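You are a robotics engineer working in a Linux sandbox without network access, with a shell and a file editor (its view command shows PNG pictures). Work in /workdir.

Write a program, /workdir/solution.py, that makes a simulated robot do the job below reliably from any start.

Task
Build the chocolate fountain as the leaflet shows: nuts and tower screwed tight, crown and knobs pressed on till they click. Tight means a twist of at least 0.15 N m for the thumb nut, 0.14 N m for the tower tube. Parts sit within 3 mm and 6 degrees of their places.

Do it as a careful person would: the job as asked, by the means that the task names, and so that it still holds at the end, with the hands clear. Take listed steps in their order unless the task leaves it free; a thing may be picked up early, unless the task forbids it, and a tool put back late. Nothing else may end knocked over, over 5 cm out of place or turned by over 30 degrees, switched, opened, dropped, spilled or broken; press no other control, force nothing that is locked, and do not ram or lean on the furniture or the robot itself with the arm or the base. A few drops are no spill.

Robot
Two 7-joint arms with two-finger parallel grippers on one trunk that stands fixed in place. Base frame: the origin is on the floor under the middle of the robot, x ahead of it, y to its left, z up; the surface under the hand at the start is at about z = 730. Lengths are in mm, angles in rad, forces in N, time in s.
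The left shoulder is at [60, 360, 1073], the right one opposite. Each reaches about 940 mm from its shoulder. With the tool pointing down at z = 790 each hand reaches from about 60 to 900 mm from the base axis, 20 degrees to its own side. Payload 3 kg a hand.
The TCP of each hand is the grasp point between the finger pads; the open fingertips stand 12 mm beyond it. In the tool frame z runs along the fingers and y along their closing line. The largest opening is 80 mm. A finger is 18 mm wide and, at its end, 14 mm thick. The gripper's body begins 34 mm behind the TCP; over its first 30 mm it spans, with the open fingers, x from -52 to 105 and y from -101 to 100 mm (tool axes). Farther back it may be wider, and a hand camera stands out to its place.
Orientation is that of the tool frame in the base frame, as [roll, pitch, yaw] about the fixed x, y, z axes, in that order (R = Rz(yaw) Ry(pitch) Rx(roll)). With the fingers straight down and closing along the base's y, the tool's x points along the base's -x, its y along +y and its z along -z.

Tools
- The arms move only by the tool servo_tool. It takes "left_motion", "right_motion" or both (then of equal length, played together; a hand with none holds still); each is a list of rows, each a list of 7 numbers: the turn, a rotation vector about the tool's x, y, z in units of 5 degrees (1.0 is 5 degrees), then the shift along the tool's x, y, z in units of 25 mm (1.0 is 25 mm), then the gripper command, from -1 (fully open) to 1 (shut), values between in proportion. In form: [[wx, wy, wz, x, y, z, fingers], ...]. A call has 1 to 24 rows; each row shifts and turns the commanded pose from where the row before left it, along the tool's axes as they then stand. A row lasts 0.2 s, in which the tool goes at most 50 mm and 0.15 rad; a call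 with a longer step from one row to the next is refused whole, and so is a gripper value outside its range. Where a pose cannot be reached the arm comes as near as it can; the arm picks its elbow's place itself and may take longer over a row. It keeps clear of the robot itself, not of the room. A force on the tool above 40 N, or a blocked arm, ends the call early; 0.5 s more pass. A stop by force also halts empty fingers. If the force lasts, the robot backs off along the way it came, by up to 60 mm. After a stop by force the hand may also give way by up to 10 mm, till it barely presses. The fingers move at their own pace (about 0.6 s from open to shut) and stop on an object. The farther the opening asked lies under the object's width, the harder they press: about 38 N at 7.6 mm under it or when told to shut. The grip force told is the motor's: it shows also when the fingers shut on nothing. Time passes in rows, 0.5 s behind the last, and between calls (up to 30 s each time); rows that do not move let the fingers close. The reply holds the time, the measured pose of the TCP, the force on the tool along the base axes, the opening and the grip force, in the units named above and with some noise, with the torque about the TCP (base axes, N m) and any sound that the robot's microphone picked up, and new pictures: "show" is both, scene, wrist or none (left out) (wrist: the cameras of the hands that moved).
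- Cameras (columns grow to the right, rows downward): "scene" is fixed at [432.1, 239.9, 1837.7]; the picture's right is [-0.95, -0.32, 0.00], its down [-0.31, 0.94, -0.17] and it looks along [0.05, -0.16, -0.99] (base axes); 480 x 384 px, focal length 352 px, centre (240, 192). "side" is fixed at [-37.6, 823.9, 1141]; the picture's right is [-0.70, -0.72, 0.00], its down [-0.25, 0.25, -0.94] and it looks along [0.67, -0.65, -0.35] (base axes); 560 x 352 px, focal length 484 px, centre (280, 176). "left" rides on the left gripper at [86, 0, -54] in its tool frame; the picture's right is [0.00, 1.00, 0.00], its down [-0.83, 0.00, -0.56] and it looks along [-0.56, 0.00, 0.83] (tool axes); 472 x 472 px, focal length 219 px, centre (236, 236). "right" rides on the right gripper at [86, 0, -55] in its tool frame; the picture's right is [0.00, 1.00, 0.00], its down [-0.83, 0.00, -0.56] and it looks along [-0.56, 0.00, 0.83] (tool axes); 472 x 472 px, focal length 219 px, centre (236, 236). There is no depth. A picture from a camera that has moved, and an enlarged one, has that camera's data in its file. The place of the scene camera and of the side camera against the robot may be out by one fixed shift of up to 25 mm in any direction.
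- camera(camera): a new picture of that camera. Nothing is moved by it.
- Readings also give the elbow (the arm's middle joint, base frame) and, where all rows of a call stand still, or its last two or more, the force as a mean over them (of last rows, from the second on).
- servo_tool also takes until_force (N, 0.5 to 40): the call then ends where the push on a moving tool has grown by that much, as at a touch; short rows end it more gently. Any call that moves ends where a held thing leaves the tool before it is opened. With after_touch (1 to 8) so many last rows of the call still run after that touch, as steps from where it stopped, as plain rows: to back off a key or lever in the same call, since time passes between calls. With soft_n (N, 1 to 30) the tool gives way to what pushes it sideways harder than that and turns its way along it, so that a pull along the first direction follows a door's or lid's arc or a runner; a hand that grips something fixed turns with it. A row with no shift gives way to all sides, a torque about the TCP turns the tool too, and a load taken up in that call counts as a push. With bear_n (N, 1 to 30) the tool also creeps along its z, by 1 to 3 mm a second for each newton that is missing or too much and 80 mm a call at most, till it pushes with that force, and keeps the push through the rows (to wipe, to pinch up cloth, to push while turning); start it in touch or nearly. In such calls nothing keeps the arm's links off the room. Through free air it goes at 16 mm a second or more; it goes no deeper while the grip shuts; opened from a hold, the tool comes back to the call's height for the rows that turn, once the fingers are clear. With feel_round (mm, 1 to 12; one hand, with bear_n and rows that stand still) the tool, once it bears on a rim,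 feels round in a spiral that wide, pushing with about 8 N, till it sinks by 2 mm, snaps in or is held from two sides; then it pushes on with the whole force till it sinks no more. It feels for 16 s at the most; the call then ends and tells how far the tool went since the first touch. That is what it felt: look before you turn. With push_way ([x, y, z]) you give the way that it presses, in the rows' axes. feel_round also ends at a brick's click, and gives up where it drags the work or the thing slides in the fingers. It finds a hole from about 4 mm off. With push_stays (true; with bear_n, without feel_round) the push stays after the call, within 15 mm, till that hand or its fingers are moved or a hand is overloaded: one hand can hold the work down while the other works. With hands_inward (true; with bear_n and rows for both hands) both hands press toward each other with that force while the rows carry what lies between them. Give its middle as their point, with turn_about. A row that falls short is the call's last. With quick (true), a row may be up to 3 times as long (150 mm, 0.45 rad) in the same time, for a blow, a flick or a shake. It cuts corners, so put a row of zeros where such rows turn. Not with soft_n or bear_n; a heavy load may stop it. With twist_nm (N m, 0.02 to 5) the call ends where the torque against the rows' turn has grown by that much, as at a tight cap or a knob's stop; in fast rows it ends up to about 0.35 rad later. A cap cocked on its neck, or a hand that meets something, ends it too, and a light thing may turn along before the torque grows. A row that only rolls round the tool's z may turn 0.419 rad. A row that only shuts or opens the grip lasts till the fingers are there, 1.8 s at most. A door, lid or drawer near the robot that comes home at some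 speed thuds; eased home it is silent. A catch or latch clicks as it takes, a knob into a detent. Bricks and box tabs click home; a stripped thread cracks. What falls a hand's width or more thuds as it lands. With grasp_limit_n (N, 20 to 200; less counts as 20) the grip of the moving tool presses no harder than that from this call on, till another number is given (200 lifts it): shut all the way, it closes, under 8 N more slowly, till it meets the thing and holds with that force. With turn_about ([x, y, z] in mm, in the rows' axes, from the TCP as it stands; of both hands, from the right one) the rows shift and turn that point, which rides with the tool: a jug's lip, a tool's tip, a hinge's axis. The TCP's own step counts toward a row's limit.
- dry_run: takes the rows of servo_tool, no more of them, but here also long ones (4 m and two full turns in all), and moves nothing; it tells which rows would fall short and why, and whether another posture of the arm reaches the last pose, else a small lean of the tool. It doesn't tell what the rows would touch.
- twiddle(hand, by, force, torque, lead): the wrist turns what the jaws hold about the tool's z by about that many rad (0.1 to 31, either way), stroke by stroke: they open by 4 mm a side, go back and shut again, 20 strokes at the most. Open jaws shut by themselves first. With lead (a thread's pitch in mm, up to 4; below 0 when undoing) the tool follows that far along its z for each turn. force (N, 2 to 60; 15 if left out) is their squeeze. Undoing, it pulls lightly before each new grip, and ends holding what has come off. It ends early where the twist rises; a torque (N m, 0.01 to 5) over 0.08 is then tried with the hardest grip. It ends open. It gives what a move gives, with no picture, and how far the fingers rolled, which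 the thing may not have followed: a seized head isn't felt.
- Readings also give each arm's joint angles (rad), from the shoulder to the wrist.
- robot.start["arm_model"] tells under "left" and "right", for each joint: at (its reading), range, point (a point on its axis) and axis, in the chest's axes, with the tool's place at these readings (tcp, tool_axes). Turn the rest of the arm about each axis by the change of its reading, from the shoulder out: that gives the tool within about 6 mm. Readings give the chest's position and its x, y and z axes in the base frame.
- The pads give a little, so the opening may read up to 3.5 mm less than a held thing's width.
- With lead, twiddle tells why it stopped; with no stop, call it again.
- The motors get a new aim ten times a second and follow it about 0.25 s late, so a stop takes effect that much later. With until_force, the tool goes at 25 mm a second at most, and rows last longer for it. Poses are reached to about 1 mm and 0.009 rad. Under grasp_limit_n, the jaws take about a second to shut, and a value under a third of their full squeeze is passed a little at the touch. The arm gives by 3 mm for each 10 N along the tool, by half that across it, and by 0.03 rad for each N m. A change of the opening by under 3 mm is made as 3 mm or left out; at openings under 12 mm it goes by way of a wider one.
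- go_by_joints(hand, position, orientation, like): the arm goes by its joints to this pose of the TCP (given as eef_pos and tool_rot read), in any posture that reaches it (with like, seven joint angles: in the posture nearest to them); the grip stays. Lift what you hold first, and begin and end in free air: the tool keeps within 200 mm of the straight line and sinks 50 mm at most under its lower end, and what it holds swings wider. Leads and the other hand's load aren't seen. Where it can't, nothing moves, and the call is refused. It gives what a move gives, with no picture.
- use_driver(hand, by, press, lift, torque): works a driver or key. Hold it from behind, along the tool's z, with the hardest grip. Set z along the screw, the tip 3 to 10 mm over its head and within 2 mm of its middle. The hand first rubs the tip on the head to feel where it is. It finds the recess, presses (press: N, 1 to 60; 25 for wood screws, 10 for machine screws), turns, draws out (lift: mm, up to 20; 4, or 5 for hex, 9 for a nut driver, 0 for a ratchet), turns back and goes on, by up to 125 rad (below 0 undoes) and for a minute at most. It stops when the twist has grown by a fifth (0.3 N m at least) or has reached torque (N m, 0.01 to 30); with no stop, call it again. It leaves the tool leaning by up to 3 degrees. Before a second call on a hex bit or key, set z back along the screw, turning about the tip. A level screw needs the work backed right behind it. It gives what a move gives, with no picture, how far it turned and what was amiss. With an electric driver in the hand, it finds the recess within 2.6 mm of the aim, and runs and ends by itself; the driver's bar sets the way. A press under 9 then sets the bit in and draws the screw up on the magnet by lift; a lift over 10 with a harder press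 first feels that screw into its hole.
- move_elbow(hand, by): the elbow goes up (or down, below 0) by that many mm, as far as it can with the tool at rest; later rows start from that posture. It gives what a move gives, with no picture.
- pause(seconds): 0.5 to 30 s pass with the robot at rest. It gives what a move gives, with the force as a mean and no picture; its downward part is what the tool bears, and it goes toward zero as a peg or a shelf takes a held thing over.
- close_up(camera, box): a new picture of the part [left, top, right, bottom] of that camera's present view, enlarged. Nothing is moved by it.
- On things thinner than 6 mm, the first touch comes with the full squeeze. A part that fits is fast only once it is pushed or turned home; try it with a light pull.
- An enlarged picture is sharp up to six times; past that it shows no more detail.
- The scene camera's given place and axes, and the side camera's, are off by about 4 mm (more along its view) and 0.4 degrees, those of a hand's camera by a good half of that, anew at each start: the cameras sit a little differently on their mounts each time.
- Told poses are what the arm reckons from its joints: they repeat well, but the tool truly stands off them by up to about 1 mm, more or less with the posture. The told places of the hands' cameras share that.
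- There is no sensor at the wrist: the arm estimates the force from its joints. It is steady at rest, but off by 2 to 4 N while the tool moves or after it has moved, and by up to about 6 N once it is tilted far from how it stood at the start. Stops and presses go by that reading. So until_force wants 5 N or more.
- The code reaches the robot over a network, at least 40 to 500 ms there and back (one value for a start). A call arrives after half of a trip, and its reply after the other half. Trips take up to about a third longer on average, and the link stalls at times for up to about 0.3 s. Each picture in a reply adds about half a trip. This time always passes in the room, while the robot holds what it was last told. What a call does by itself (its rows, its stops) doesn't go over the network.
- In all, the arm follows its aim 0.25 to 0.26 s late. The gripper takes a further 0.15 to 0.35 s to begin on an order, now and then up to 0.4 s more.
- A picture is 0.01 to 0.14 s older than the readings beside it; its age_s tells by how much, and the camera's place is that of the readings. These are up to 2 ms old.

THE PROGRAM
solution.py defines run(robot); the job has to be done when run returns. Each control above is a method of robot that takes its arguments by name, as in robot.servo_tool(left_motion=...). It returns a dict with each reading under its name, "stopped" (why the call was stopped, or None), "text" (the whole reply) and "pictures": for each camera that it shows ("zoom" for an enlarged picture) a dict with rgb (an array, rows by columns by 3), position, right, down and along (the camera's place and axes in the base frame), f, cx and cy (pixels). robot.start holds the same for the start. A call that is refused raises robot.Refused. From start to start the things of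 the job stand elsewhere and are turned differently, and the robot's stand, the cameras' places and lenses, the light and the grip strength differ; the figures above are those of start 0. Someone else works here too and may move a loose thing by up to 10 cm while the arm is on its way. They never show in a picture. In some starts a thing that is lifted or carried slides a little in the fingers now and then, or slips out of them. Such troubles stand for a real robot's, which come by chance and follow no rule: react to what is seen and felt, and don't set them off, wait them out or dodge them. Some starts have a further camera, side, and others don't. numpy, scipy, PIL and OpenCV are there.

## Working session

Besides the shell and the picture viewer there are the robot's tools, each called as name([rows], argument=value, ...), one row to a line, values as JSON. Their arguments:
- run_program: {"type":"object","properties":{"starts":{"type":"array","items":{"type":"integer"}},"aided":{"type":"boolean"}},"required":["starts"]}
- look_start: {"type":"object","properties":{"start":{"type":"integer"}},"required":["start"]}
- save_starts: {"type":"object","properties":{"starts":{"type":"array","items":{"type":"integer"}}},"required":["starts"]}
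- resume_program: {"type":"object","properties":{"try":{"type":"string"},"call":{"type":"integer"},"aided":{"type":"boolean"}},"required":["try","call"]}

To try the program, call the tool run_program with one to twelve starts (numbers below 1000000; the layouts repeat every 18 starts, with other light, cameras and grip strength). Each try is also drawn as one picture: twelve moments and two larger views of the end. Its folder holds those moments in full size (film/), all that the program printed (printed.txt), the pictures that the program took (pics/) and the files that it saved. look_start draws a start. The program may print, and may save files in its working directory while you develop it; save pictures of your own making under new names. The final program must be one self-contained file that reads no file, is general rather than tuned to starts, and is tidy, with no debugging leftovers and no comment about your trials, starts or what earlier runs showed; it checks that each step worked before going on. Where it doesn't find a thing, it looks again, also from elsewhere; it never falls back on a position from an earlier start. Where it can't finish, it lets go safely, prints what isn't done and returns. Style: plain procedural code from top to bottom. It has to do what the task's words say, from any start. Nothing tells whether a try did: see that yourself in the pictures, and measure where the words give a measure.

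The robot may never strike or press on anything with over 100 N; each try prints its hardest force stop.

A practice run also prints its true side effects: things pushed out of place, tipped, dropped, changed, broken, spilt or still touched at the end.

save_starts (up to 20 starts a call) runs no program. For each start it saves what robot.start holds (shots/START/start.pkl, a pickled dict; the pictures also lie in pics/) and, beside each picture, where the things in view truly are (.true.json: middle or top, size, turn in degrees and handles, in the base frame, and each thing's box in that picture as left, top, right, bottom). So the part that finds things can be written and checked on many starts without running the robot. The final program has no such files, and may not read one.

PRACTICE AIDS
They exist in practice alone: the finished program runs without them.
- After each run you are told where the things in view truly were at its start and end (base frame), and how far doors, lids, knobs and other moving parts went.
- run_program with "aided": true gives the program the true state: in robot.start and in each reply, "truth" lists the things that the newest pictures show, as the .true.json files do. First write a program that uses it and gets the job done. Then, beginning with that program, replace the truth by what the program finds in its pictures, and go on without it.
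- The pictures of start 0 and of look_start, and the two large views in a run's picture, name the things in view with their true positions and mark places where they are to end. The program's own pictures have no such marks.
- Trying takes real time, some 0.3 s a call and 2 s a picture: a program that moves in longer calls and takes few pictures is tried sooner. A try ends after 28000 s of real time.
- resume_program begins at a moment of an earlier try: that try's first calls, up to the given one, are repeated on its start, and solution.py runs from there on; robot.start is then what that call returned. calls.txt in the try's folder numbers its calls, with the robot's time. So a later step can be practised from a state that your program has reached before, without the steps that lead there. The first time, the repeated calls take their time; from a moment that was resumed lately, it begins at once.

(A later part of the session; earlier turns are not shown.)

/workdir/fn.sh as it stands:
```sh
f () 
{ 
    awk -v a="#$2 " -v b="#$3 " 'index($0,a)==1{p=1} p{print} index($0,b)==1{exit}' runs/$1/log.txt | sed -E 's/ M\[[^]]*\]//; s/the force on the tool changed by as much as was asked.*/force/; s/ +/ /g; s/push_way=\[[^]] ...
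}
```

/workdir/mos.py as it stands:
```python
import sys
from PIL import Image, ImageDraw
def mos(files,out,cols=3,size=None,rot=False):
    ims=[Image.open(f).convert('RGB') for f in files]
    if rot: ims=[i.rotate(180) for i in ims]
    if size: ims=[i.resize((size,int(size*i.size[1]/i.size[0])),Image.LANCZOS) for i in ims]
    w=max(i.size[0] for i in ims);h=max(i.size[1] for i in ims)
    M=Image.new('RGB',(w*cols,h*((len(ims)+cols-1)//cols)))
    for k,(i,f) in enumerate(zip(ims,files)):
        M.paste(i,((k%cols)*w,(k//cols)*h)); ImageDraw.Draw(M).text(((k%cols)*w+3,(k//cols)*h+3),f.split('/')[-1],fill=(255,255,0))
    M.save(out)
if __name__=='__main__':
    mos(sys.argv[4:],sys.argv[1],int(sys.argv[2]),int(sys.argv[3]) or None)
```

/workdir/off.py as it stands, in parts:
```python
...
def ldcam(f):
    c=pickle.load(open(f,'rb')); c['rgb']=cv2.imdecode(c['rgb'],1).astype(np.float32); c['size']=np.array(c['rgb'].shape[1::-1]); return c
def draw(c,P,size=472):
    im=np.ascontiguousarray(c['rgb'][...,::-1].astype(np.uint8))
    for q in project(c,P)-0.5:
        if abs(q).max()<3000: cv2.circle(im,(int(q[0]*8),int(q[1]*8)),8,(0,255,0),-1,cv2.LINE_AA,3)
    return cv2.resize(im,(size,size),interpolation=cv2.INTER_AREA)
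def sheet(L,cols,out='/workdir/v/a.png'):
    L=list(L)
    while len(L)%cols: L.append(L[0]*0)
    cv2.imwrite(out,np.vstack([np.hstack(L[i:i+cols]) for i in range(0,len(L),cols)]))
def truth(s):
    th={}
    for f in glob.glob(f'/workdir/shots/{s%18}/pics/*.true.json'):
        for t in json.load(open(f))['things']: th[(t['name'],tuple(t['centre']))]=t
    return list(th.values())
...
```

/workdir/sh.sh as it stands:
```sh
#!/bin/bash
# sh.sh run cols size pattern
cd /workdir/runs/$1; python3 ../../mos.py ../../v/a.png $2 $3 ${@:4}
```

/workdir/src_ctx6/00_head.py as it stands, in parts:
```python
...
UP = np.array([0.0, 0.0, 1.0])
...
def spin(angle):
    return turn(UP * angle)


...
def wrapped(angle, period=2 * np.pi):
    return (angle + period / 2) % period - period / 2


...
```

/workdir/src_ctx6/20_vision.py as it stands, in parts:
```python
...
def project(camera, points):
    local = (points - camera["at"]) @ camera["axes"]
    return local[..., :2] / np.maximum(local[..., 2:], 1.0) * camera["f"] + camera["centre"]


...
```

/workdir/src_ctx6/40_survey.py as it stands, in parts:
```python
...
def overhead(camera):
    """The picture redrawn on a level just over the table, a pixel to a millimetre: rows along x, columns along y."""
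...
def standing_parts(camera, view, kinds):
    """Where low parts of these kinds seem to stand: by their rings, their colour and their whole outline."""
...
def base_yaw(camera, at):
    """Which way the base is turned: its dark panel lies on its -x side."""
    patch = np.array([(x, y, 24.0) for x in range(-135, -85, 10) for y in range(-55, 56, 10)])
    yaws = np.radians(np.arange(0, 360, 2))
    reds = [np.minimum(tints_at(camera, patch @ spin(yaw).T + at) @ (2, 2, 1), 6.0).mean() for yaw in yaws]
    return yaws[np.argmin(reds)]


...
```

```bash
cd /workdir && cat src/60_build.py; cat e11.py; cat dev_tail.py
```

```text
# ---------------------------------------------------------------- fitting parts to the fountain

def marks_for(kind, place):
    """What to aim by when fitting a part: an outline in the base's frame."""
    fitted = dict(FOUNTAIN["on"])
    if kind.endswith("knob"):
        points, tangents = outline([(16.4, 24), (14.25, 24)])
        return placed(joined((points * (1, 1.11, 1), tangents * (1, 1.11, 1)), outline([(2, 35)])), place * (1, 1, 0), np.eye(3))
    if "tube" in fitted:
        return outline([(radius, z + fitted["tube"][2]) for radius, z in PARTS["tube"]["rings"]])
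    if kind == "tube":
        return outline([(radius, z + fitted["foot"][2]) for radius, z in PARTS["foot"]["rings"]])
    free = [stud for stud in STUDS if all(apart(stud, there) > 5 for _, there in FOUNTAIN["on"])]
    return outline([(6, 62), (1.5, 75)] + [(1.7, 69.5, x, y) for x, y, _ in free], 0.6)


def take_aim(hand, kind, place, axes):
    """Look at the fountain from above the place, with the tool turned as it will be, and note where exactly it stands."""
    marks = marks_for(kind, place)
    swivel = (0.06 if kind == "basin" else 0.025) * (np.ptp(marks[0][:, :2], axis=0).max() > 45)
    for up, yaw in ((45, 0), (80, 0.5), (60, -0.6)):
        go_to_see(hand, on_base(marks[0]), spin(yaw) @ axes, up)
        camera = look(hand, on_base(marks[0]), 14)
        fits = [locate(camera, marks, FOUNTAIN["at"], FOUNTAIN["axes"], (3 * k, 3 * k, 0.3, 0, 0, swivel * k)) for k in (1, 4)]
        at, base_axes, share = fits[fits[1][2] > fits[0][2] + 0.1]
        if share > 0.35:
            FOUNTAIN.update(at=np.append(at[:2], TABLE), axes=base_axes)
            return
    raise Trouble(f"the place for the {kind} was not seen")


def seatings(hand, held, place, mouth, margin):
    """Ways to bring a held part to its place: their merit, the part's turn on the base, and the height to let it go at."""
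    kind, posts = held["kind"], all_posts(hollow=np.hypot(*place[:2]) < 80)
    for yaw in np.radians(np.arange(0, 360, 120 if "holes" in PARTS[kind] else 15)):
        at, axes = tool_for(held, on_base(place), FOUNTAIN["axes"] @ spin(yaw))
        if not in_reach(hand, at + UP * (mouth + 12 - place[2]), axes, 0.1 * margin):
            continue
        for rise in np.arange(0, mouth - place[2] - 12, 3.0) if kind.endswith(("tier", "sleeve")) else [0.0]:
            room = clearance(hand, at + UP * rise, axes, opening_for(kind), posts)
            if room > (2.5 if rise else margin) and in_reach(hand, at + UP * rise, axes, 0.1 * margin):
                yield min(room, 12) * (rise == 0) - rise / 3 - strain(hand, at, axes), spin(yaw), place[2] + rise
                break


def bring(hand, kind, place, mouth):
    """Carry the held part to just above where it first meets the fountain. Returns the height to lower it to."""
    ways = list(seatings(hand, HELD[hand], place, mouth, 0.5))
    if not ways:
        raise Trouble(f"the {kind} cannot be brought to its place")
    _, turned, lowest = max(ways, key=lambda way: way[0])
    take_aim(hand, kind, place, tool_for(HELD[hand], on_base(place), FOUNTAIN["axes"] @ turned)[1])
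    check_hold(hand)
    above = on_base(np.append(place[:2], mouth + 5)), FOUNTAIN["axes"] @ turned
    travel(hand, *tool_for(HELD[hand], *above))
    check_hold(hand)
    settle(hand, *tool_for(HELD[hand], *above))
    return TABLE + lowest


def feel_round(hand):
    play(hand, still(hand, 3), bear_n=8, feel_round=3, push_way=[float(each) for each in -UP @ pose(hand)[1]])


def insert(hand, height):
    """Lower the held part into its place, feeling round for the way in if it stands on a rim."""
    kind = HELD[hand]["kind"]
    if lower(hand, height - (0 if kind.endswith(("tier", "sleeve")) else 3)) > 6:
        feel_round(hand)
    check_grip(hand)
    if held_pose(hand)[0][2] > height + 4:
        raise Trouble(f"the {kind} does not go into its place")


def screw_home(hand, kind, place, height):
    """Take a part that stands so high over its place, true to its thread, and turn it till it is tight."""
    pitch, length, torque = THREADS[kind]
    settle(hand, on_base(place) + UP * (height + PARTS[kind]["grip"][0]), facing(lean_and_yaw(hand, *pose(hand))[1]))
    for _ in range(int(length / pitch) + 2):
        reply = call("twiddle", hand=hand, by=12.0, force=30, torque=torque, lead=pitch)
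        if reply["stopped"]:
            break
    JAWS[hand] = NOW[hand + "_opening"]
    at, axes = pose(hand)
    excess = wrist_roll(hand) - np.clip(wrist_roll(hand), -2, 2)
    play(hand, rows_through(hand, [(at + 35 * UP, axes), (at + 35 * UP, spin(-excess) @ axes)], 20.0) + still(hand, 2))
    if "twist" not in (reply["stopped"] or ""):
        raise Trouble(f"the {kind} did not get tight")


def clicked():
    return "snap" in NOW["sounds"] or "click" in NOW["sounds"]


def press_on(hand, height):
    """Push the held part onto its seat, as hard as the grip bears."""
    NOW["sounds"] = ""
    if lower(hand, height - 6, 7, 1.5, 13) > 14:
        feel_round(hand)
    if HELD[hand]["kind"] == "crown" and not clicked():
        lower(hand, height - 6, 15, 1.5, 13)


def press_home(hand, kind, place):
    """Press on a part's top with the fingertips till it clicks."""
    top = on_base(place) + UP * (height_of(kind) + 12)
    set_jaws(hand, 35 * (kind == "crown"))
    settle(hand, top + 14 * UP, facing(lean_and_yaw(hand, *pose(hand))[1]))
    for force in (30, 30, 36):
        if not clicked():
            glide(hand, top - 14 * UP, step=1.5, until_force=force)
    glide(hand, top + 20 * UP)
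    set_jaws(hand, opening_for(kind))
    if not clicked():
        raise Trouble(f"the {kind} did not click")


def seat_errors(hand, kind, place, near):
    """Look at a part on the fountain, from up to three poses. Yields how far from its place it is seen."""
    column = [(radius, low + there[2] - place[2], high + there[2] - place[2])
              for name, there in FOUNTAIN["on"] if name in LONG for radius, low, high in PARTS[name]["drums"]]
    slack = 2 if kind == "auger" else 1
    for up, yaw in ((0, 0), (50, 0.7), (70, -1.2))[not near:]:
        if up:
            JAWS[hand] = 80.0
            top = outline(PARTS[kind]["rings"][:1])[0] + place
            go_to_see(hand, on_base(top), spin(yaw) @ facing(lean_and_yaw(hand, *pose(hand))[1]), up)
        eye, shape = (eye_of(hand) - on_base(place)) @ FOUNTAIN["axes"], outline(PARTS[kind]["rings"])
        if kind == "auger":
            shape = turned_outline(eye, [(6.6, 100, 141.5)])
            shape = tuple(array[shape[0][:, 2] > 122] for array in shape)
        elif column and not place[:2].any():
            shape = unhidden(shape, eye, column)
        camera = look(hand, on_base(shape[0] + place), 14)
        at, _, share = locate(camera, shape, on_base(place), FOUNTAIN["axes"], (slack, slack, 10, 0, 0, 0))
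        if share > (0.3 if near else 0.45):
            yield at - on_base(place)


def finish(hand, kind, place, height):
    """Screw or press home a part that stands so high over its place, and see that it sits there."""
    if kind in THREADS:
        screw_home(hand, kind, place, height)
    elif kind in CLICKING and not clicked():
        press_home(hand, kind, place)
    if not any(np.linalg.norm(error) < 3 for error in seat_errors(hand, kind, place, True)):
        raise Trouble(f"the {kind} does not sit at its place")
    FOUNTAIN["on"].append((kind, place))
    FOUNTAIN.pop("left at", None)
    NOW["sounds"] = ""


def fit(kind, place, mouth):
    """Do one step of the leaflet."""
    hand = fetch(kind, lambda hand, held: held["axes"][2, 2] > -0.5 or any(seatings(hand, held, place, mouth, 2.5)))
    if HELD[hand]["axes"][2, 2] > -0.5:
        hand = pass_over(hand)
    thread = THREADS[kind][1] if kind in THREADS else 0
    height = bring(hand, kind, place, mouth) + thread
    (press_on if kind in CLICKING else insert)(hand, height)
    let_go(hand, 0 if thread else 35)
    FOUNTAIN["left at"] = on_base(place)
    finish(hand, kind, place, thread)


def search_basin(hand, kind):
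    """Look for a part that has fallen into the basin, or onto the base. Adds it to THINGS and tells if it was found."""
    floor = [(x, y, BASIN_FLOOR + 8) for x, y in itertools.product(range(-66, 67, 3), repeat=2) if np.hypot(x, y) < 68]
    floor = on_base(floor)
    for yaw in (0.0, 1.2):
        go_to_see(hand, floor, facing(bearing(FOUNTAIN["at"] - SHOULDER[hand]) + WRIST_MIDDLE[hand] + yaw), 100)
        camera, sightings = look(hand, floor, 25 + radius_of(kind)), []
        table = np.median(tints_at(camera, floor), axis=0) - np.mean(METAL, axis=0)

        def coloured(points):
            return PARTS[kind]["colour"] == METAL or (off_colour(tints_at(camera, points) - table, kind) < 0.1).mean()

        for x, y in itertools.product(range(-60, 61, 20), repeat=2):
            spot = on_base((x, y, BASIN_FLOOR + 8))
            if np.hypot(x, y) < 75 and coloured(floor[np.linalg.norm(floor - spot, axis=1) < 15]) > 0.2:
                at, axes, share = find_fallen(camera, kind, spot, 12.0, 10.0)
                thing = {"kind": kind, "at": at, "axes": axes, "score": share}
                fitted = any(name == kind and apart(on_base(place), middle_of(thing)) < 15 for name, place in FOUNTAIN["on"])
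                if not fitted and mistakes_about(thing) < 2 and coloured(0.8 * rims_at(thing) + 0.2 * middle_of(thing)) > 0.6:
                    sightings.append(thing)
        best = max(sightings, key=lambda thing: thing["score"], default=None)
        if best and best["score"] > 0.5 and in_basin(best):
            THINGS[:] = [thing for thing in THINGS if thing["kind"] != kind or not in_basin(thing)] + [best]
            return True
    return False


def take_up_again(kind, place):
    """Go on with a step whose part was let go or lost over the fountain. Tells if the part was found there."""
    hand = min(HANDS, key=lambda hand: apart(on_base(place), SHOULDER[hand]))
    make_way_for(hand)
    JAWS[hand] = 80.0
    if apart(FOUNTAIN["left at"], on_base(place)) < 25 and "holes" not in PARTS[kind]:
        for error in seat_errors(hand, kind, place, False):
            if np.linalg.norm(error) < 3 or np.hypot(*error[:2]) < 3 and kind in (*THREADS, *CLICKING):
                JAWS[hand] = opening_for(kind)
                above = on_base(place) + UP * (PARTS[kind]["grip"][0] + 40)
                travel(hand, above, facing(lean_and_yaw(hand, *pose(hand))[1]))
                finish(hand, kind, place, max(error[2], 0))
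                return True
    low = kind in ("basin", "seal", "foot", "thumb nut")
    return low and apart(FOUNTAIN["left at"], FOUNTAIN["at"]) < 130 and search_basin(hand, kind)


# ---------------------------------------------------------------- the job

def begin(robot):
    NOW.update(robot.start, robot=robot, sounds="")
    for hand in HANDS:
        picture, (at, axes) = robot.start["pictures"][hand], pose(hand)
        LENS[hand] = {"at": (np.array(picture["position"]) - at) @ axes, "f": picture["f"],
                      "axes": axes.T @ np.column_stack([picture["right"], picture["down"], picture["along"]]),
                      "centre": np.array([picture["cx"], picture["cy"]], float), "size": np.array(picture["rgb"].shape[1::-1], float)}
        MOUNT[hand], JAWS[hand] = np.zeros(6), 80.0


def clear_hands():
    """Put down what the hands hold, and take them away from the table."""
    for hand in sorted(HANDS, key=lambda hand: hand in HELD):
        for _ in range(3):
            try:
                at = pose(hand)[0]
                if hand in HELD and gripping(hand):
                    glide(hand, *drawn_in(hand, np.append(at[:2], max(at[2] + 20, TABLE + 260)), pose(hand)[1]), step=15.0)
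                    check_hold(hand)
                    set_down(hand)
                elif hand in HELD:
                    FOUNTAIN["left at"] = held_pose(hand)[0]
                    FALLEN.add(HELD.pop(hand)["kind"])
                park(hand)
                break
            except (Trouble, NOW["robot"].Refused) as trouble:
                print(trouble)
        if hand in HELD:
            lower(hand, TABLE - 3, step=5.0)
            let_go(hand, 100.0)


def run(robot):
    begin(robot)
    for shift in 3 * [(0, 0, 0), (60, 50, 0), (-30, -60, -30), (90, -20, -40)]:
        try:
            if not ("left at" in FOUNTAIN and take_up_again(*steps_left()[0][:2])):
                survey([kind for kind, _, _ in steps_left()], np.array(shift, float))
            for hand in HANDS:
                if not MOUNT[hand].any():
                    calibrate(hand)
            for step in steps_left():
                if step[0] in ("basin", "thumb nut", "tube", "large tier"):
                    move_cornered_parts()
                fit(*step)
        except (Trouble, robot.Refused) as trouble:
            print(trouble)
        clear_hands()
        if not steps_left():
            print("The fountain is built.")
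            return
    print("Not fitted:", ", ".join(kind for kind, _, _ in steps_left()))
import traceback
QUICK=True
_fit=fit
def note(e):
    log('!! TROUBLE',e); X['n']=X.get('n',0)+1
    if X['n']>=5: raise RuntimeError('dev stop')
def fit(kind,place,mouth):
    log('--',kind,'t',NOW['t'])
    try: _fit(kind,place,mouth)
    except Trouble as e: note(e); raise
    checkpoint(f'{len(FOUNTAIN["on"]):02d}')
_tu=take_up_again
def take_up_again(kind,place):
    log('-- (again',kind,FOUNTAIN['left at'],')')
    try: r=_tu(kind,place)
    except Trouble as e: note(e); raise
    log('-- (again found',r,[(t['kind'],t['at'],t['axes'][:,2],t['score']) for t in THINGS if in_basin(t)],')'); return r
_survey=survey
def survey(w,s):
    _survey(w,s); log('SURVEY',[(t['kind'],t['at'][:2].round().tolist(),round(float(t['score']),2)) for t in THINGS],'MISSING',[k for k in set(w) if w.count(k)>sum(t['kind']==k for t in THINGS)])
_cal=calibrate
def calibrate(h):
    try: _cal(h)
    except Trouble as e: note(e); raise
_finish=finish
def finish(hand,kind,place,height):
    if QUICK and kind=='thumb nut' and len(FOUNTAIN['on'])!=3+int(LENS['left']['f'])%3:
        at, axes = pose(hand); excess = wrist_roll(hand) - np.clip(wrist_roll(hand), -2, 2)
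        play(hand, rows_through(hand, [(at + 35 * UP, axes), (at + 35 * UP, spin(-excess) @ axes)], 20.0) + still(hand, 2))
        FOUNTAIN['on'].append((kind,place)); FOUNTAIN.pop('left at',0); return
    _finish(hand,kind,place,height)
_se=seat_errors
def seat_errors(hand,kind,place,near):
    n=NOW['robot'].n
    for e in _se(hand,kind,place,near):
        if np.linalg.norm(e)>2.2 or NOW['robot'].n>n+1: log('?? SEAT',kind,e,'calls',NOW['robot'].n-n)
        yield e
_run=run
_begin=begin
def begin(robot):
    if not _RESUME: _begin(robot)
def run(robot):
    dev_begin(robot); NOW['sounds']=''
    try: _run(NOW['robot'])
    except Exception: log(traceback.format_exc()[-900:]); print('EXC',traceback.format_exc()[-200:])
    log('END',len(FOUNTAIN['on']),NOW['t'])
_sd=set_down
def set_down(hand):
    log('-- (set down',HELD[hand]['kind'],')'); r=_sd(hand); log('   put at',r['at']); return r
_mc=move_cornered_parts
def move_cornered_parts():
    try: _mc()
    except Trouble as e: note(f'early {e}'); raise
_pu=pick_up
def pick_up(h,thing,at,axes):
    log('   pick',thing['kind'],h,at,'lean',round(np.linalg.norm(lean_of(-axes[:,2])),2),'room',round(clearance(h,at,axes,opening_for(thing['kind']),all_posts(thing)),1)); return _pu(h,thing,at,axes)
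_ch=check_hold
def check_hold(h):
    a=HELD[h]; _ch(h); b=HELD[h]; d=np.linalg.norm(a['at']-b['at']); t=np.degrees(np.linalg.norm(np.cross(a['axes'][:,2],b['axes'][:,2])))
    if a is b: log('?? HOLD not seen',a['kind'])
    elif d>2 or t>3: log('?? HOLD moved',a['kind'],b['at']-a['at'],round(t,1))

# ================= DEV =================
import pickle as _pk, time as _time, re as _re
np.set_printoptions(precision=2,suppress=True,linewidth=170)
_LOG=open('log.txt','w')
def log(*a):
    print(*a,file=_LOG,flush=True)
class _Dev:
    def __init__(s,r,n): s.r=r; s.n=n; s.h='left'; s.start=r.start; s.Refused=r.Refused
    def __getattr__(s,name):
        f=getattr(s.r,name)
        def g(**k):
            s.n+=1
            try: rep=f(**k)
            except s.r.Refused as e:
                log(f'#{s.n} {name} REFUSED {e}'); raise
            h=k.get('hand') or ('left' if 'left_motion' in k else 'right' if 'right_motion' in k else getattr(s,'h','left')); s.h=h
            o={a:(len(b) if a.endswith('_motion') else b) for a,b in k.items() if a not in('hand','box')}
            if h+'_eef_pos' in rep:
                t=rep['text']
                extra=[l for l in t.split('\n') if l.strip() and not _re.match(r'(t:|left_|right_|chest|truth|left joints|right joints)',l)]
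                log(f"#{s.n} {name[:5]} {' '.join(f'{a}={b}' for a,b in o.items()).replace('_motion','')} t{rep['t']:.0f} {np.array(rep[h+'_eef_pos'])} F{np.array(rep[h+'_ft_force'])} M{np.array(rep[h+'_moment'])} o{rep[h+'_opening']} g{rep[h+'_grip_force']} j{np.array(rep[h+'_joint angles'][:3]).round(1)}",' | '.join(extra)[:400])
            elif name=='dry_run': log(f'#{s.n} dry',rep['text'][:200])
            return rep
        return g
_N=[0]
def overlay(c,P,name,col=(0,255,0)):
    im=np.ascontiguousarray(c['rgb'][...,::-1].astype(np.uint8))
    for q in project(c,P)-0.5:
        if abs(q).max()<3000: cv2.circle(im,(int(q[0]*8),int(q[1]*8)),8,col,-1,cv2.LINE_AA,3)
    _N[0]+=1
    cv2.imwrite(f'o{NOW["robot"].n:03d}_{_N[0]:03d}_{name}.jpg',im,[1,88])
_locate=locate
def locate(camera,shape,near,axes,*a,**k):
    r=_locate(camera,shape,near,axes,*a,**k)
    if camera['rgb'].shape[0]>600 or _Q[0]: return r
    log('    loc',r[0],'moved',r[0]-near,'tilt',np.degrees(lean_of(r[1][:,2])[:2]),'dyaw',round(np.degrees(turn_of(r[1]@axes.T)[2]),1),'share',round(r[2],2))
    overlay(camera,placed(shape,r[0],r[1])[0],'loc')
    return r
_Q=[0]
_find_part=find_part
def find_part(camera,kind,at,axes,*a):
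    _Q[0]=1; r=_find_part(camera,kind,at,axes,*a); _Q[0]=0
    if camera['rgb'].shape[0]<=600:
        log('    find',kind,r[0],'moved',r[0]-at,'share',round(r[2],2))
        overlay(camera,placed(shape_of(kind,camera['at'],r[0],r[1]),r[0],r[1])[0],'find')
    return r
_camera_from=camera_from
def camera_from(picture,hand):
    c=_camera_from(picture,hand)
    _pk.dump(dict(c,rgb=cv2.imencode('.png',picture['rgb'])[1]),open(f'c{NOW["robot"].n:03d}.pkl','wb'))
    return c
_solve_mount=solve_mount
def solve_mount(hand,*a):
    r=_solve_mount(hand,*a); log('    mount',hand,MOUNT[hand][:3],np.degrees(MOUNT[hand][3:]),'misfit',round(r,2)); return r
_STATE=('JAWS','LENS','MOUNT','HELD','THINGS','FOUNTAIN','CLUTTER','MISTAKEN','FAILED','FALLEN')
X={}
def checkpoint(name):
    n=NOW['robot'].n
    _pk.dump((n,{k:globals()[k] for k in _STATE+('X',)},{k:v for k,v in NOW.items() if k not in('robot','pictures','truth','text')}),open(f'ck_{name}.pkl','wb'))
    log(f'=== checkpoint {name} call {n}')
def dev_begin(robot):
    if _RESUME:
        n,st,now=_pk.loads(_RESUME)
        for k,v in st.items():
            g=globals()[k]
            g.extend(v) if isinstance(g,list) else g.update(v)
        NOW.update(now); NOW.update(robot.start); NOW['robot']=_Dev(robot,n)
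        return True
    NOW.update(robot.start); NOW['robot']=_Dev(robot,0)
    return False
```

```bash
cd /workdir && ls runs/035_start118 | head -60 | tr '\n' ' '; ./sh.sh 035_start118 3 420 'o05[78]_*' 'o060_*' ; . ./fn.sh; f 035_start118 50 66 | head -50; cat runs/035_start118/printed.txt | head -20
```

```text
c001.pkl c002.pkl c003.pkl c008.pkl c012.pkl c016.pkl c018.pkl c020.pkl c022.pkl c025.pkl c027.pkl c029.pkl c031.pkl c034.pkl c035.pkl c049.pkl c050.pkl c057.pkl c058.pkl c060.pkl c068.pkl c075.pkl c076.pkl c077.pkl c082.pkl c086.pkl c091.pkl c092.pkl c100.pkl c101.pkl c103.pkl c110.pkl c117.pkl c118.pkl c119.pkl c124.pkl c128.pkl c133.pkl c134.pkl c142.pkl c143.pkl c145.pkl c151.pkl c158.pkl c159.pkl c160.pkl c165.pkl c169.pkl c174.pkl c175.pkl c182.pkl c183.pkl c185.pkl c191.pkl c198.pkl c199.pkl c200.pkl c205.pkl c209.pkl c214.pkl the basin does not go into its place
the basin does not go into its place
the basin does not go into its place
the basin does not go into its place
EXC aise
                         ~~~~^^^
  File "solution.py", line 1770, in note
    if X['n']>=5: raise RuntimeError('dev stop')
                  ^^^^^^^^^^^^^^^^^^^^^^^^^^^^^^
RuntimeError: dev stop
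```

View /workdir/v/a.png

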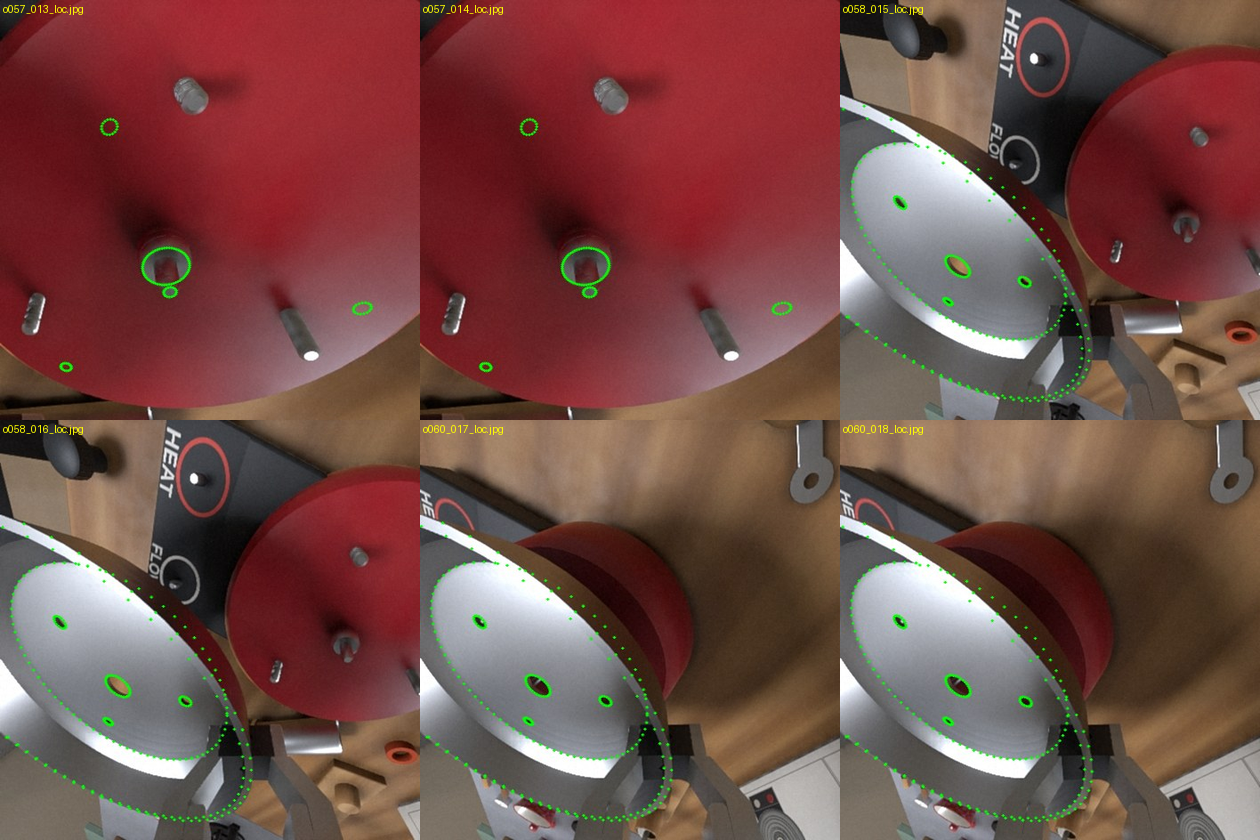

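```bash
cd /workdir && cat off.py | head -60; cat t21.py; grep -n "SURVEY" runs/035_start118/log.txt | head -2 | cut -c1-300
```

```text
import glob,json,pickle,time
exec(''.join(open(f).read() for f in sorted(glob.glob('/workdir/src/*.py'))))
np.set_printoptions(precision=2,suppress=True,linewidth=170)
from PIL import Image
def ldjson(n,mount,opening=80):
    p=json.load(open(n+'.json')); p['rgb']=np.array(Image.open(n+'.png').convert('RGB'))
    return p
def ldcam(f):
    c=pickle.load(open(f,'rb')); c['rgb']=cv2.imdecode(c['rgb'],1).astype(np.float32); c['size']=np.array(c['rgb'].shape[1::-1]); return c
def draw(c,P,size=472):
    im=np.ascontiguousarray(c['rgb'][...,::-1].astype(np.uint8))
    for q in project(c,P)-0.5:
        if abs(q).max()<3000: cv2.circle(im,(int(q[0]*8),int(q[1]*8)),8,(0,255,0),-1,cv2.LINE_AA,3)
    return cv2.resize(im,(size,size),interpolation=cv2.INTER_AREA)
def sheet(L,cols,out='/workdir/v/a.png'):
    L=list(L)
    while len(L)%cols: L.append(L[0]*0)
    cv2.imwrite(out,np.vstack([np.hstack(L[i:i+cols]) for i in range(0,len(L),cols)]))
def truth(s):
    th={}
    for f in glob.glob(f'/workdir/shots/{s%18}/pics/*.true.json'):
        for t in json.load(open(f))['things']: th[(t['name'],tuple(t['centre']))]=t
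    return list(th.values())
def scan(c,at,A,z,r0,r1):
    L=np.sqrt(c['rgb'].mean(2)+10); rs=np.arange(r0,r1,.05); an=np.linspace(0,6.28,180)
    P=at+np.stack([rs[:,None]*np.cos(an),rs[:,None]*np.sin(an),z+0*rs[:,None]*an],-1)@A.T
    g=abs(np.gradient(sample(L,project(c,P)),axis=0)); g=np.minimum(g,np.percentile(g,90)).mean(1)
    return [(round(float(rs[i]),2),round(float(g[i]/g.max()),2)) for i in range(3,len(g)-3) if g[i]==g[i-3:i+4].max() and g[i]>.5*g.max()]
"""t21.py k starts... : survey offline"""
exec(open('/workdir/off.py').read())
import sys,os
ALL=[s[0] for s in STEPS]
NM={'base':'fountain base','basin':'fountain basin','seal':'shaft seal','foot':'tower foot','tube':'tower tube','sleeve':'spacer sleeve','red knob':'heat knob'}
def loadv(s,k):
    f=glob.glob(f'/workdir/runs/02[89]_start{s}/survey{k}.pkl')[0]
    views,L=pickle.load(open(f,'rb')); LENS.update(L)
    for h in HANDS:
        for c in views[h]: c['rgb']=cv2.imdecode(c['rgb'],1).astype(np.float32)
    return views
def test(s,k):
    FOUNTAIN.clear(); FOUNTAIN['on']=[]; THINGS.clear(); t=time.time()
    try: take_stock(loadv(s,k),ALL)
    except Trouble as e: print(s,k,e); return
    tr=truth(s)
    def err(f): return min([apart(middle_of(f),t['centre']) for t in tr if t['name']==NM.get(f['kind'],f['kind'])],default=-1)
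    b=[t for t in tr if t['name']=='fountain base'][0]
    miss=[x for x in set(ALL) if ALL.count(x)>sum(t['kind']==x for t in THINGS)]
    ye=round(np.degrees(wrapped(bearing(FOUNTAIN['axes'][:,0])-np.radians(b['yaw']+90))))
    print(s,k,f'{time.time()-t:.0f}s yaw{ye}','red',FOUNTAIN['pins']['red knob'][1],'MISS',miss,'BAD',[(t['kind'],t['at'][:2].round().tolist(),round(float(t['score']),2)) for t in THINGS if err(t)>12+10*(t['kind']=='foot')],
      'low',[(t['kind'],round(float(t['score']),2)) for t in THINGS if t['score']<.55],'white',[t['at'][:2].round().tolist() for t in THINGS if t['kind']=='white knob'],flush=True)
    pickle.dump((THINGS,CLUTTER,FOUNTAIN),open(f'/workdir/v/stock{s%18}_{k}.pkl','wb'))
if __name__=='__main__':
    for s in sys.argv[2:]:
        for k in sys.argv[1]: test(int(s),k)
7:SURVEY [('auger', [682.0, -272.0], 0.7), ('crown', [533.0, -251.0], 0.91), ('white knob', [340.0, -89.0], 0.9), ('seal', [667.0, -113.0], 0.89), ('small tier', [389.0, -284.0], 0.89), ('large tier', [569.0, 365.0], 0.85), ('thumb nut', [358.0, -173.0], 0.85), ('red knob', [382.0, 106.0], 0.84), ('
94:SURVEY [('auger', [685.0, -271.0], 0.65), ('crown', [536.0, -250.0], 0.91), ('seal', [670.0, -112.0], 0.9), ('red knob', [378.0, 104.0], 0.89), ('white knob', [344.0, -88.0], 0.88), ('thumb nut', [414.0, -137.0], 0.87), ('small tier', [392.0, -283.0], 0.87), ('basin', [419.0, 239.0], 0.86), ('thu
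```

```bash
cd /workdir && cat > t30.py <<'E'
exec(open('/workdir/off.py').read())
import sys
L=[]
for run in sys.argv[1:]:
    s=int(run.split('start')[1])
    b=[t for t in truth(s) if t['name']=='fountain base'][0]
    import os
    fs=sorted(glob.glob(f'/workdir/runs/{run}/c0[01]*.pkl'))
    cams=[ldcam(f) for f in fs]; cams=[(f,c) for f,c in zip(fs,cams) if c['rgb'].shape[0]>600]
    for f,c in cams:
        v=overhead(c)
        for th in standing_parts(c,v,['base']):
            y=base_yaw(c,th['at'])
            print(run,f[-8:],th['at'],round(th['score'],2),'yaw err',round(np.degrees(wrapped(y-np.radians(b['yaw']+90)))),b['centre'],b['yaw'])
            q=project(c,th['at']+24*UP).astype(int)
            im=draw(c,np.array([(x, yy, 24.0) for x in range(-135, -85, 10) for yy in range(-55, 56, 10)])@spin(y).T+th['at'],c['rgb'].shape[0])
            im=np.pad(im,((200,200),(200,200),(0,0)))[q[1]:q[1]+400,q[0]:q[0]+400]; L.append(im)
sheet(L,3)
E
python3 t30.py 035_start118
```

```text
035_start118 c008.pkl [536.   -12.21 730.  ] 0.75 yaw err 23 [501.0, -13.0, 767.0] -91.0
035_start118 c012.pkl [528.78 -14.99 730.  ] 0.69 yaw err 1 [501.0, -13.0, 767.0] -91.0
```

View /workdir/v/a.png

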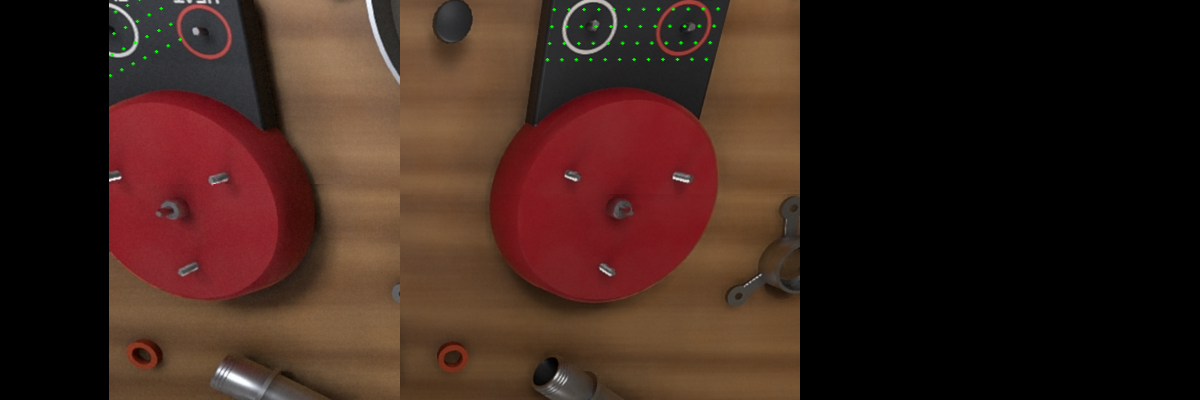

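```bash
cd /workdir && for r in 111 112 114 115 116 117 119; do echo == $r; grep -B1 -E "^#[0-9]+ twidd" runs/035_start$r/log.txt | grep -v '^--' | sed -E 's/hand=[a-z]+ //; s/by=12.0 force=30 //; s/ +/ /g; s/j\[[^]]*\]//' | cut -c1-230 | head -14; done
```

```text
== 111
#129 servo left=3 t215 [610.5 0. 822.8] F[-0.3 2.4 0.3] M[-0.1 -0.18 0.03] o34.7 g0.2  
#130 twidd torque=0.27 lead=0.8 t265 [609.6 -0.9 820.9] F[1.7 1.7 0.3] M[-0.13 0.09 -0.09] o37.7 g0.1  fingers rolled: 12.008 | strokes: 5
#131 twidd torque=0.27 lead=0.8 t315 [610.2 -0.7 819.5] F[ 2. -0.2 -2. ] M[0.07 0.05 0.03] o37.4 g0.0  fingers rolled: 12.008 | strokes: 6
#132 twidd torque=0.27 lead=0.8 t366 [606.9 -0.9 820.6] F[0.1 1.1 0.6] M[-0.15 -0.01 0.01] o36.7 g0.2  fingers rolled: 12.008 | strokes: 6
#133 twidd torque=0.27 lead=0.8 t382 [608.8 -9.2 820.5] F[-1.8 0.2 0.9] M[-0.01 -0.44 -0.06] o37.4 g0.0  fingers rolled: 1.85 | strokes: 3 | stopped: the twist at the wrist rose to the torque asked for
== 112
#114 servo right=1 t232 [563.1 159.9 822.5] F[0. 0.3 1.7] M[-0.02 0.01 0.07] o34.6 g0.1  
#115 twidd torque=0.27 lead=0.8 t284 [563. 159.8 820.9] F[0.2 1.1 0.7] M[-0.04 -0.01 -0.12] o37.8 g0.0  fingers rolled: 12.008 | strokes: 5
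#116 twidd torque=0.27 lead=0.8 t344 [563. 159.5 818.9] F[-0.5 -0.2 1. ] M[ 0. -0.11 0.11] o37.8 g0.1  fingers rolled: 12.008 | strokes: 7
#117 twidd torque=0.27 lead=0.8 t409 [562.8 157.3 819. ] F[0.7 0.5 1.5] M[-0.16 0. 0.02] o37.9 g0.0  fingers rolled: 9.041 | strokes: 9
#118 twidd torque=0.27 lead=0.8 t436 [562.5 158.1 818.7] F[-0.4 1.4 1. ] M[-0.16 -0.18 0.05] o37.6 g0.2  fingers rolled: 2.251 | strokes: 4 | stopped: the twist at the wrist rose to the torque asked for
== 114
#106 servo left=1 t176 [662.8 -39.3 822.5] F[ 0.4 -0.5 -1.1] M[-0.01 0.08 0.07] o34.5 g0.0  
#107 twidd torque=0.27 lead=0.8 t219 [662.4 -39.1 820.2] F[-0.9 -0.9 -0.3] M[ 0.09 -0.02 0.01] o37.8 g0.0  fingers rolled: 12.008 | strokes: 5
#108 twidd torque=0.27 lead=0.8 t272 [662. -39.4 819.1] F[-0.8 1. -1.9] M[-0.07 -0.06 0.01] o37.8 g0.1  fingers rolled: 12.008 | strokes: 6
#109 twidd torque=0.27 lead=0.8 t324 [662.3 -38.8 818.3] F[-0.7 -0.1 -0.1] M[ 0.04 0.01 -0.02] o37.8 g0.1  fingers rolled: 12.008 | strokes: 6
#110 twidd torque=0.27 lead=0.8 t340 [662.4 -39. 818.1] F[-1.3 -1.6 -1.6] M[ 0.03 -0.08 -0.04] o38.0 g0.1  fingers rolled: 1.972 | strokes: 3 | stopped: the twist at the wrist rose to the torque asked for
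#180 servo left=3 t443 [618. -36.5 910.7] F[-2.2 0.7 -1.4] M[-0.12 -0.18 0.02] o45.2 g0.0  
#181 twidd torque=0.25 lead=2.8 t487 [617.5 -36.4 905.8] F[-0.4 -0.2 -0.8] M[-0.09 0. -0.01] o53.0 g0.0  fingers rolled: 12.008 | strokes: 5
#182 twidd torque=0.25 lead=2.8 t536 [617.1 -36.8 903.5] F[-1.5 -0.1 -1.4] M[ 0.12 -0.05 -0.03] o52.2 g0.0  fingers rolled: 6.964 | strokes: 5 | stopped: the twist at the wrist rose to the torque asked for
== 115
#132 servo left=5 t255 [514.7 -4. 823.4] F[ 0.1 0. -0.4] M[-0.03 0.16 -0.05] o35.0 g0.0  
#133 twidd torque=0.27 lead=0.8 t305 [512.7 -3.2 821.3] F[ 1.7 -0.2 -1.3] M[-0.13 0.16 0.11] o37.8 g0.0  fingers rolled: 12.008 | strokes: 5
#134 twidd torque=0.27 lead=0.8 t356 [512.7 -3.3 820.5] F[ 1.6 -0.6 -0.5] M[0.09 0.18 0.12] o37.8 g0.0  fingers rolled: 12.008 | strokes: 6
#135 twidd torque=0.27 lead=0.8 t408 [512. -3.7 819.7] F[ 0. -0.8 -1.2] M[ 0.08 -0.05 0.17] o37.8 g0.1  fingers rolled: 12.008 | strokes: 6
#136 twidd torque=0.27 lead=0.8 t425 [511.8 -3.4 819.2] F[-0.7 -1. -0.3] M[-0.03 -0.1 0.07] o37.8 g0.0  fingers rolled: 2.182 | strokes: 3 | stopped: the twist at the wrist rose to the torque asked for
#208 servo left=3 t541 [556.7 -5.5 910.4] F[ 1.4 -0.7 -0.8] M[0. 0.18 0.13] o45.6 g0.1  
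#209 twidd torque=0.25 lead=2.8 t583 [555.6 -5. 904.3] F[ 1.5 -1. -0.9] M[0.03 0.1 0.08] o53.5 g0.1  fingers rolled: 12.008 | strokes: 5
#210 twidd torque=0.25 lead=2.8 t630 [555.4 -5.7 900.5] F[ 2.6 -0.1 -0.9] M[-0.16 0.36 0.04] o53.5 g0.0  fingers rolled: 6.702 | strokes: 5 | stopped: the twist at the wrist rose to the torque asked for
== 116
#139 servo left=3 t318 [653.8 54. 823. ] F[ 0.5 -4.2 -1. ] M[ 0.47 -0.02 0.1 ] o34.7 g0.0  
#140 twidd torque=0.27 lead=0.8 t361 [654. 53.6 822.3] F[ 0.9 -3. -1.4] M[ 0.41 0.14 -0.04] o37.8 g0.1  fingers rolled: 12.008 | strokes: 5
#141 twidd torque=0.27 lead=0.8 t413 [653.8 53.4 820.8] F[-1.7 -2.9 -0.7] M[ 0.42 -0.01 -0.09] o37.8 g0.0  fingers rolled: 12.008 | strokes: 6
#142 twidd torque=0.27 lead=0.8 t465 [654. 52.9 820.8] F[-0.9 -3.1 -0.3] M[ 0.37 0.07 -0.01] o37.8 g0.1  fingers rolled: 12.008 | strokes: 6
#143 twidd torque=0.27 lead=0.8 t481 [653.7 53.3 820.6] F[-0.6 -2.4 -2.5] M[0.28 0. 0.14] o37.8 g0.0  fingers rolled: 1.972 | strokes: 3 | stopped: the twist at the wrist rose to the torque asked for
#227 servo right=3 t643 [611.2 54.6 910.8] F[ 0.6 -1. 2.3] M[ 0. -0.05 -0.02] o44.5 g0.1  
#228 twidd torque=0.25 lead=2.8 t686 [610.6 54.9 906.9] F[-0.3 -0.3 0.3] M[ 0.05 -0.25 -0.06] o51.5 g0.2  fingers rolled: 12.008 | strokes: 5
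#229 twidd torque=0.25 lead=2.8 t733 [610.6 54.3 903.5] F[-0.4 0.5 1.5] M[-0.04 -0.14 -0.04] o51.5 g0.1  fingers rolled: 6.702 | strokes: 5 | stopped: the twist at the wrist rose to the torque asked for
== 117
#110 servo left=1 t190 [759.4 -0.6 822.7] F[ 1.5 -0.9 0.5] M[0.2 0.02 0.32] o34.8 g0.0  
#111 twidd torque=0.27 lead=0.8 t232 [760.1 -0.6 822. ] F[ 2.8 -0.9 0. ] M[ 0.02 0.34 -0.01] o37.7 g0.1  fingers rolled: 12.008 | strokes: 5
#112 twidd torque=0.27 lead=0.8 t282 [760. -0.8 819.9] F[ 3. -1.6 -0.7] M[0.15 0.25 0.13] o37.7 g0.0  fingers rolled: 12.008 | strokes: 5
#113 twidd torque=0.27 lead=0.8 t332 [760.1 0.2 818.4] F[ 0.3 -0.7 0.9] M[ 0.02 -0.01 -0.08] o37.7 g0.1  fingers rolled: 12.008 | strokes: 6
#114 twidd torque=0.27 lead=0.8 t349 [760. -0.3 817.4] F[ 0.8 -0.3 -0.8] M[-0.11 -0.02 0.02] o38.1 g0.0  fingers rolled: 1.78 | strokes: 3 | stopped: the twist at the wrist rose to the torque asked for
#201 servo left=3 t489 [715.6 -1.9 911. ] F[ 2.4 -0.3 -0.9] M[0.02 0.09 0.09] o44.8 g0.1  
#202 twidd torque=0.25 lead=2.8 t541 [716.2 -1.7 905.3] F[-0.1 0. 0.6] M[-0.1 -0.17 -0.06] o51.4 g0.0  fingers rolled: 12.008 | strokes: 6
#203 twidd torque=0.25 lead=2.8 t578 [716.3 -1.5 902. ] F[ 0.1 -1.7 -1.3] M[ 0.04 0.01 -0.03] o51.4 g0.1  fingers rolled: 6.789 | strokes: 5 | stopped: the twist at the wrist rose to the torque asked for
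== 119
#123 servo right=3 t257 [684.1 116.1 822.8] F[-2.8 -2.1 1.4] M[ 0.21 -0.24 0.04] o34.3 g0.0  
#124 twidd torque=0.27 lead=0.8 t309 [683.7 116. 821.9] F[-1. -2.5 1.1] M[0.31 0.09 0.08] o37.8 g0.1  fingers rolled: 12.008 | strokes: 5
#125 twidd torque=0.27 lead=0.8 t362 [683.2 115.5 820.5] F[-0.9 -1.2 1.5] M[-0.02 -0.03 -0.1 ] o37.8 g0.0  fingers rolled: 12.008 | strokes: 6
#126 twidd torque=0.27 lead=0.8 t416 [684.1 115.7 819.6] F[-3.9 -1.7 1.3] M[ 0.06 -0.43 -0.01] o37.8 g0.0  fingers rolled: 12.008 | strokes: 6
#127 twidd torque=0.27 lead=0.8 t434 [684.4 115.6 819.3] F[-2. -2.5 -0.2] M[ 0.26 -0.17 -0.12] o37.8 g0.1  fingers rolled: 2.217 | strokes: 3 | stopped: the twist at the wrist rose to the torque asked for
#193 servo right=3 t556 [640.1 115.6 911.1] F[-3.2 -3.2 1.6] M[ 0.27 -0.26 -0.15] o45.2 g0.1  
#194 twidd torque=0.25 lead=2.8 t601 [640.2 115.6 905.5] F[-2.5 -2.7 1.2] M[ 0.16 -0.24 0.03] o53.2 g0.0  fingers rolled: 12.008 | strokes: 5
#195 twidd torque=0.25 lead=2.8 t649 [640.3 115.7 903.4] F[-2.3 -0.8 1.2] M[ 0.02 -0.18 -0.07] o52.6 g0.1  fingers rolled: 6.702 | strokes: 5 | stopped: the twist at the wrist rose to the torque asked for
```

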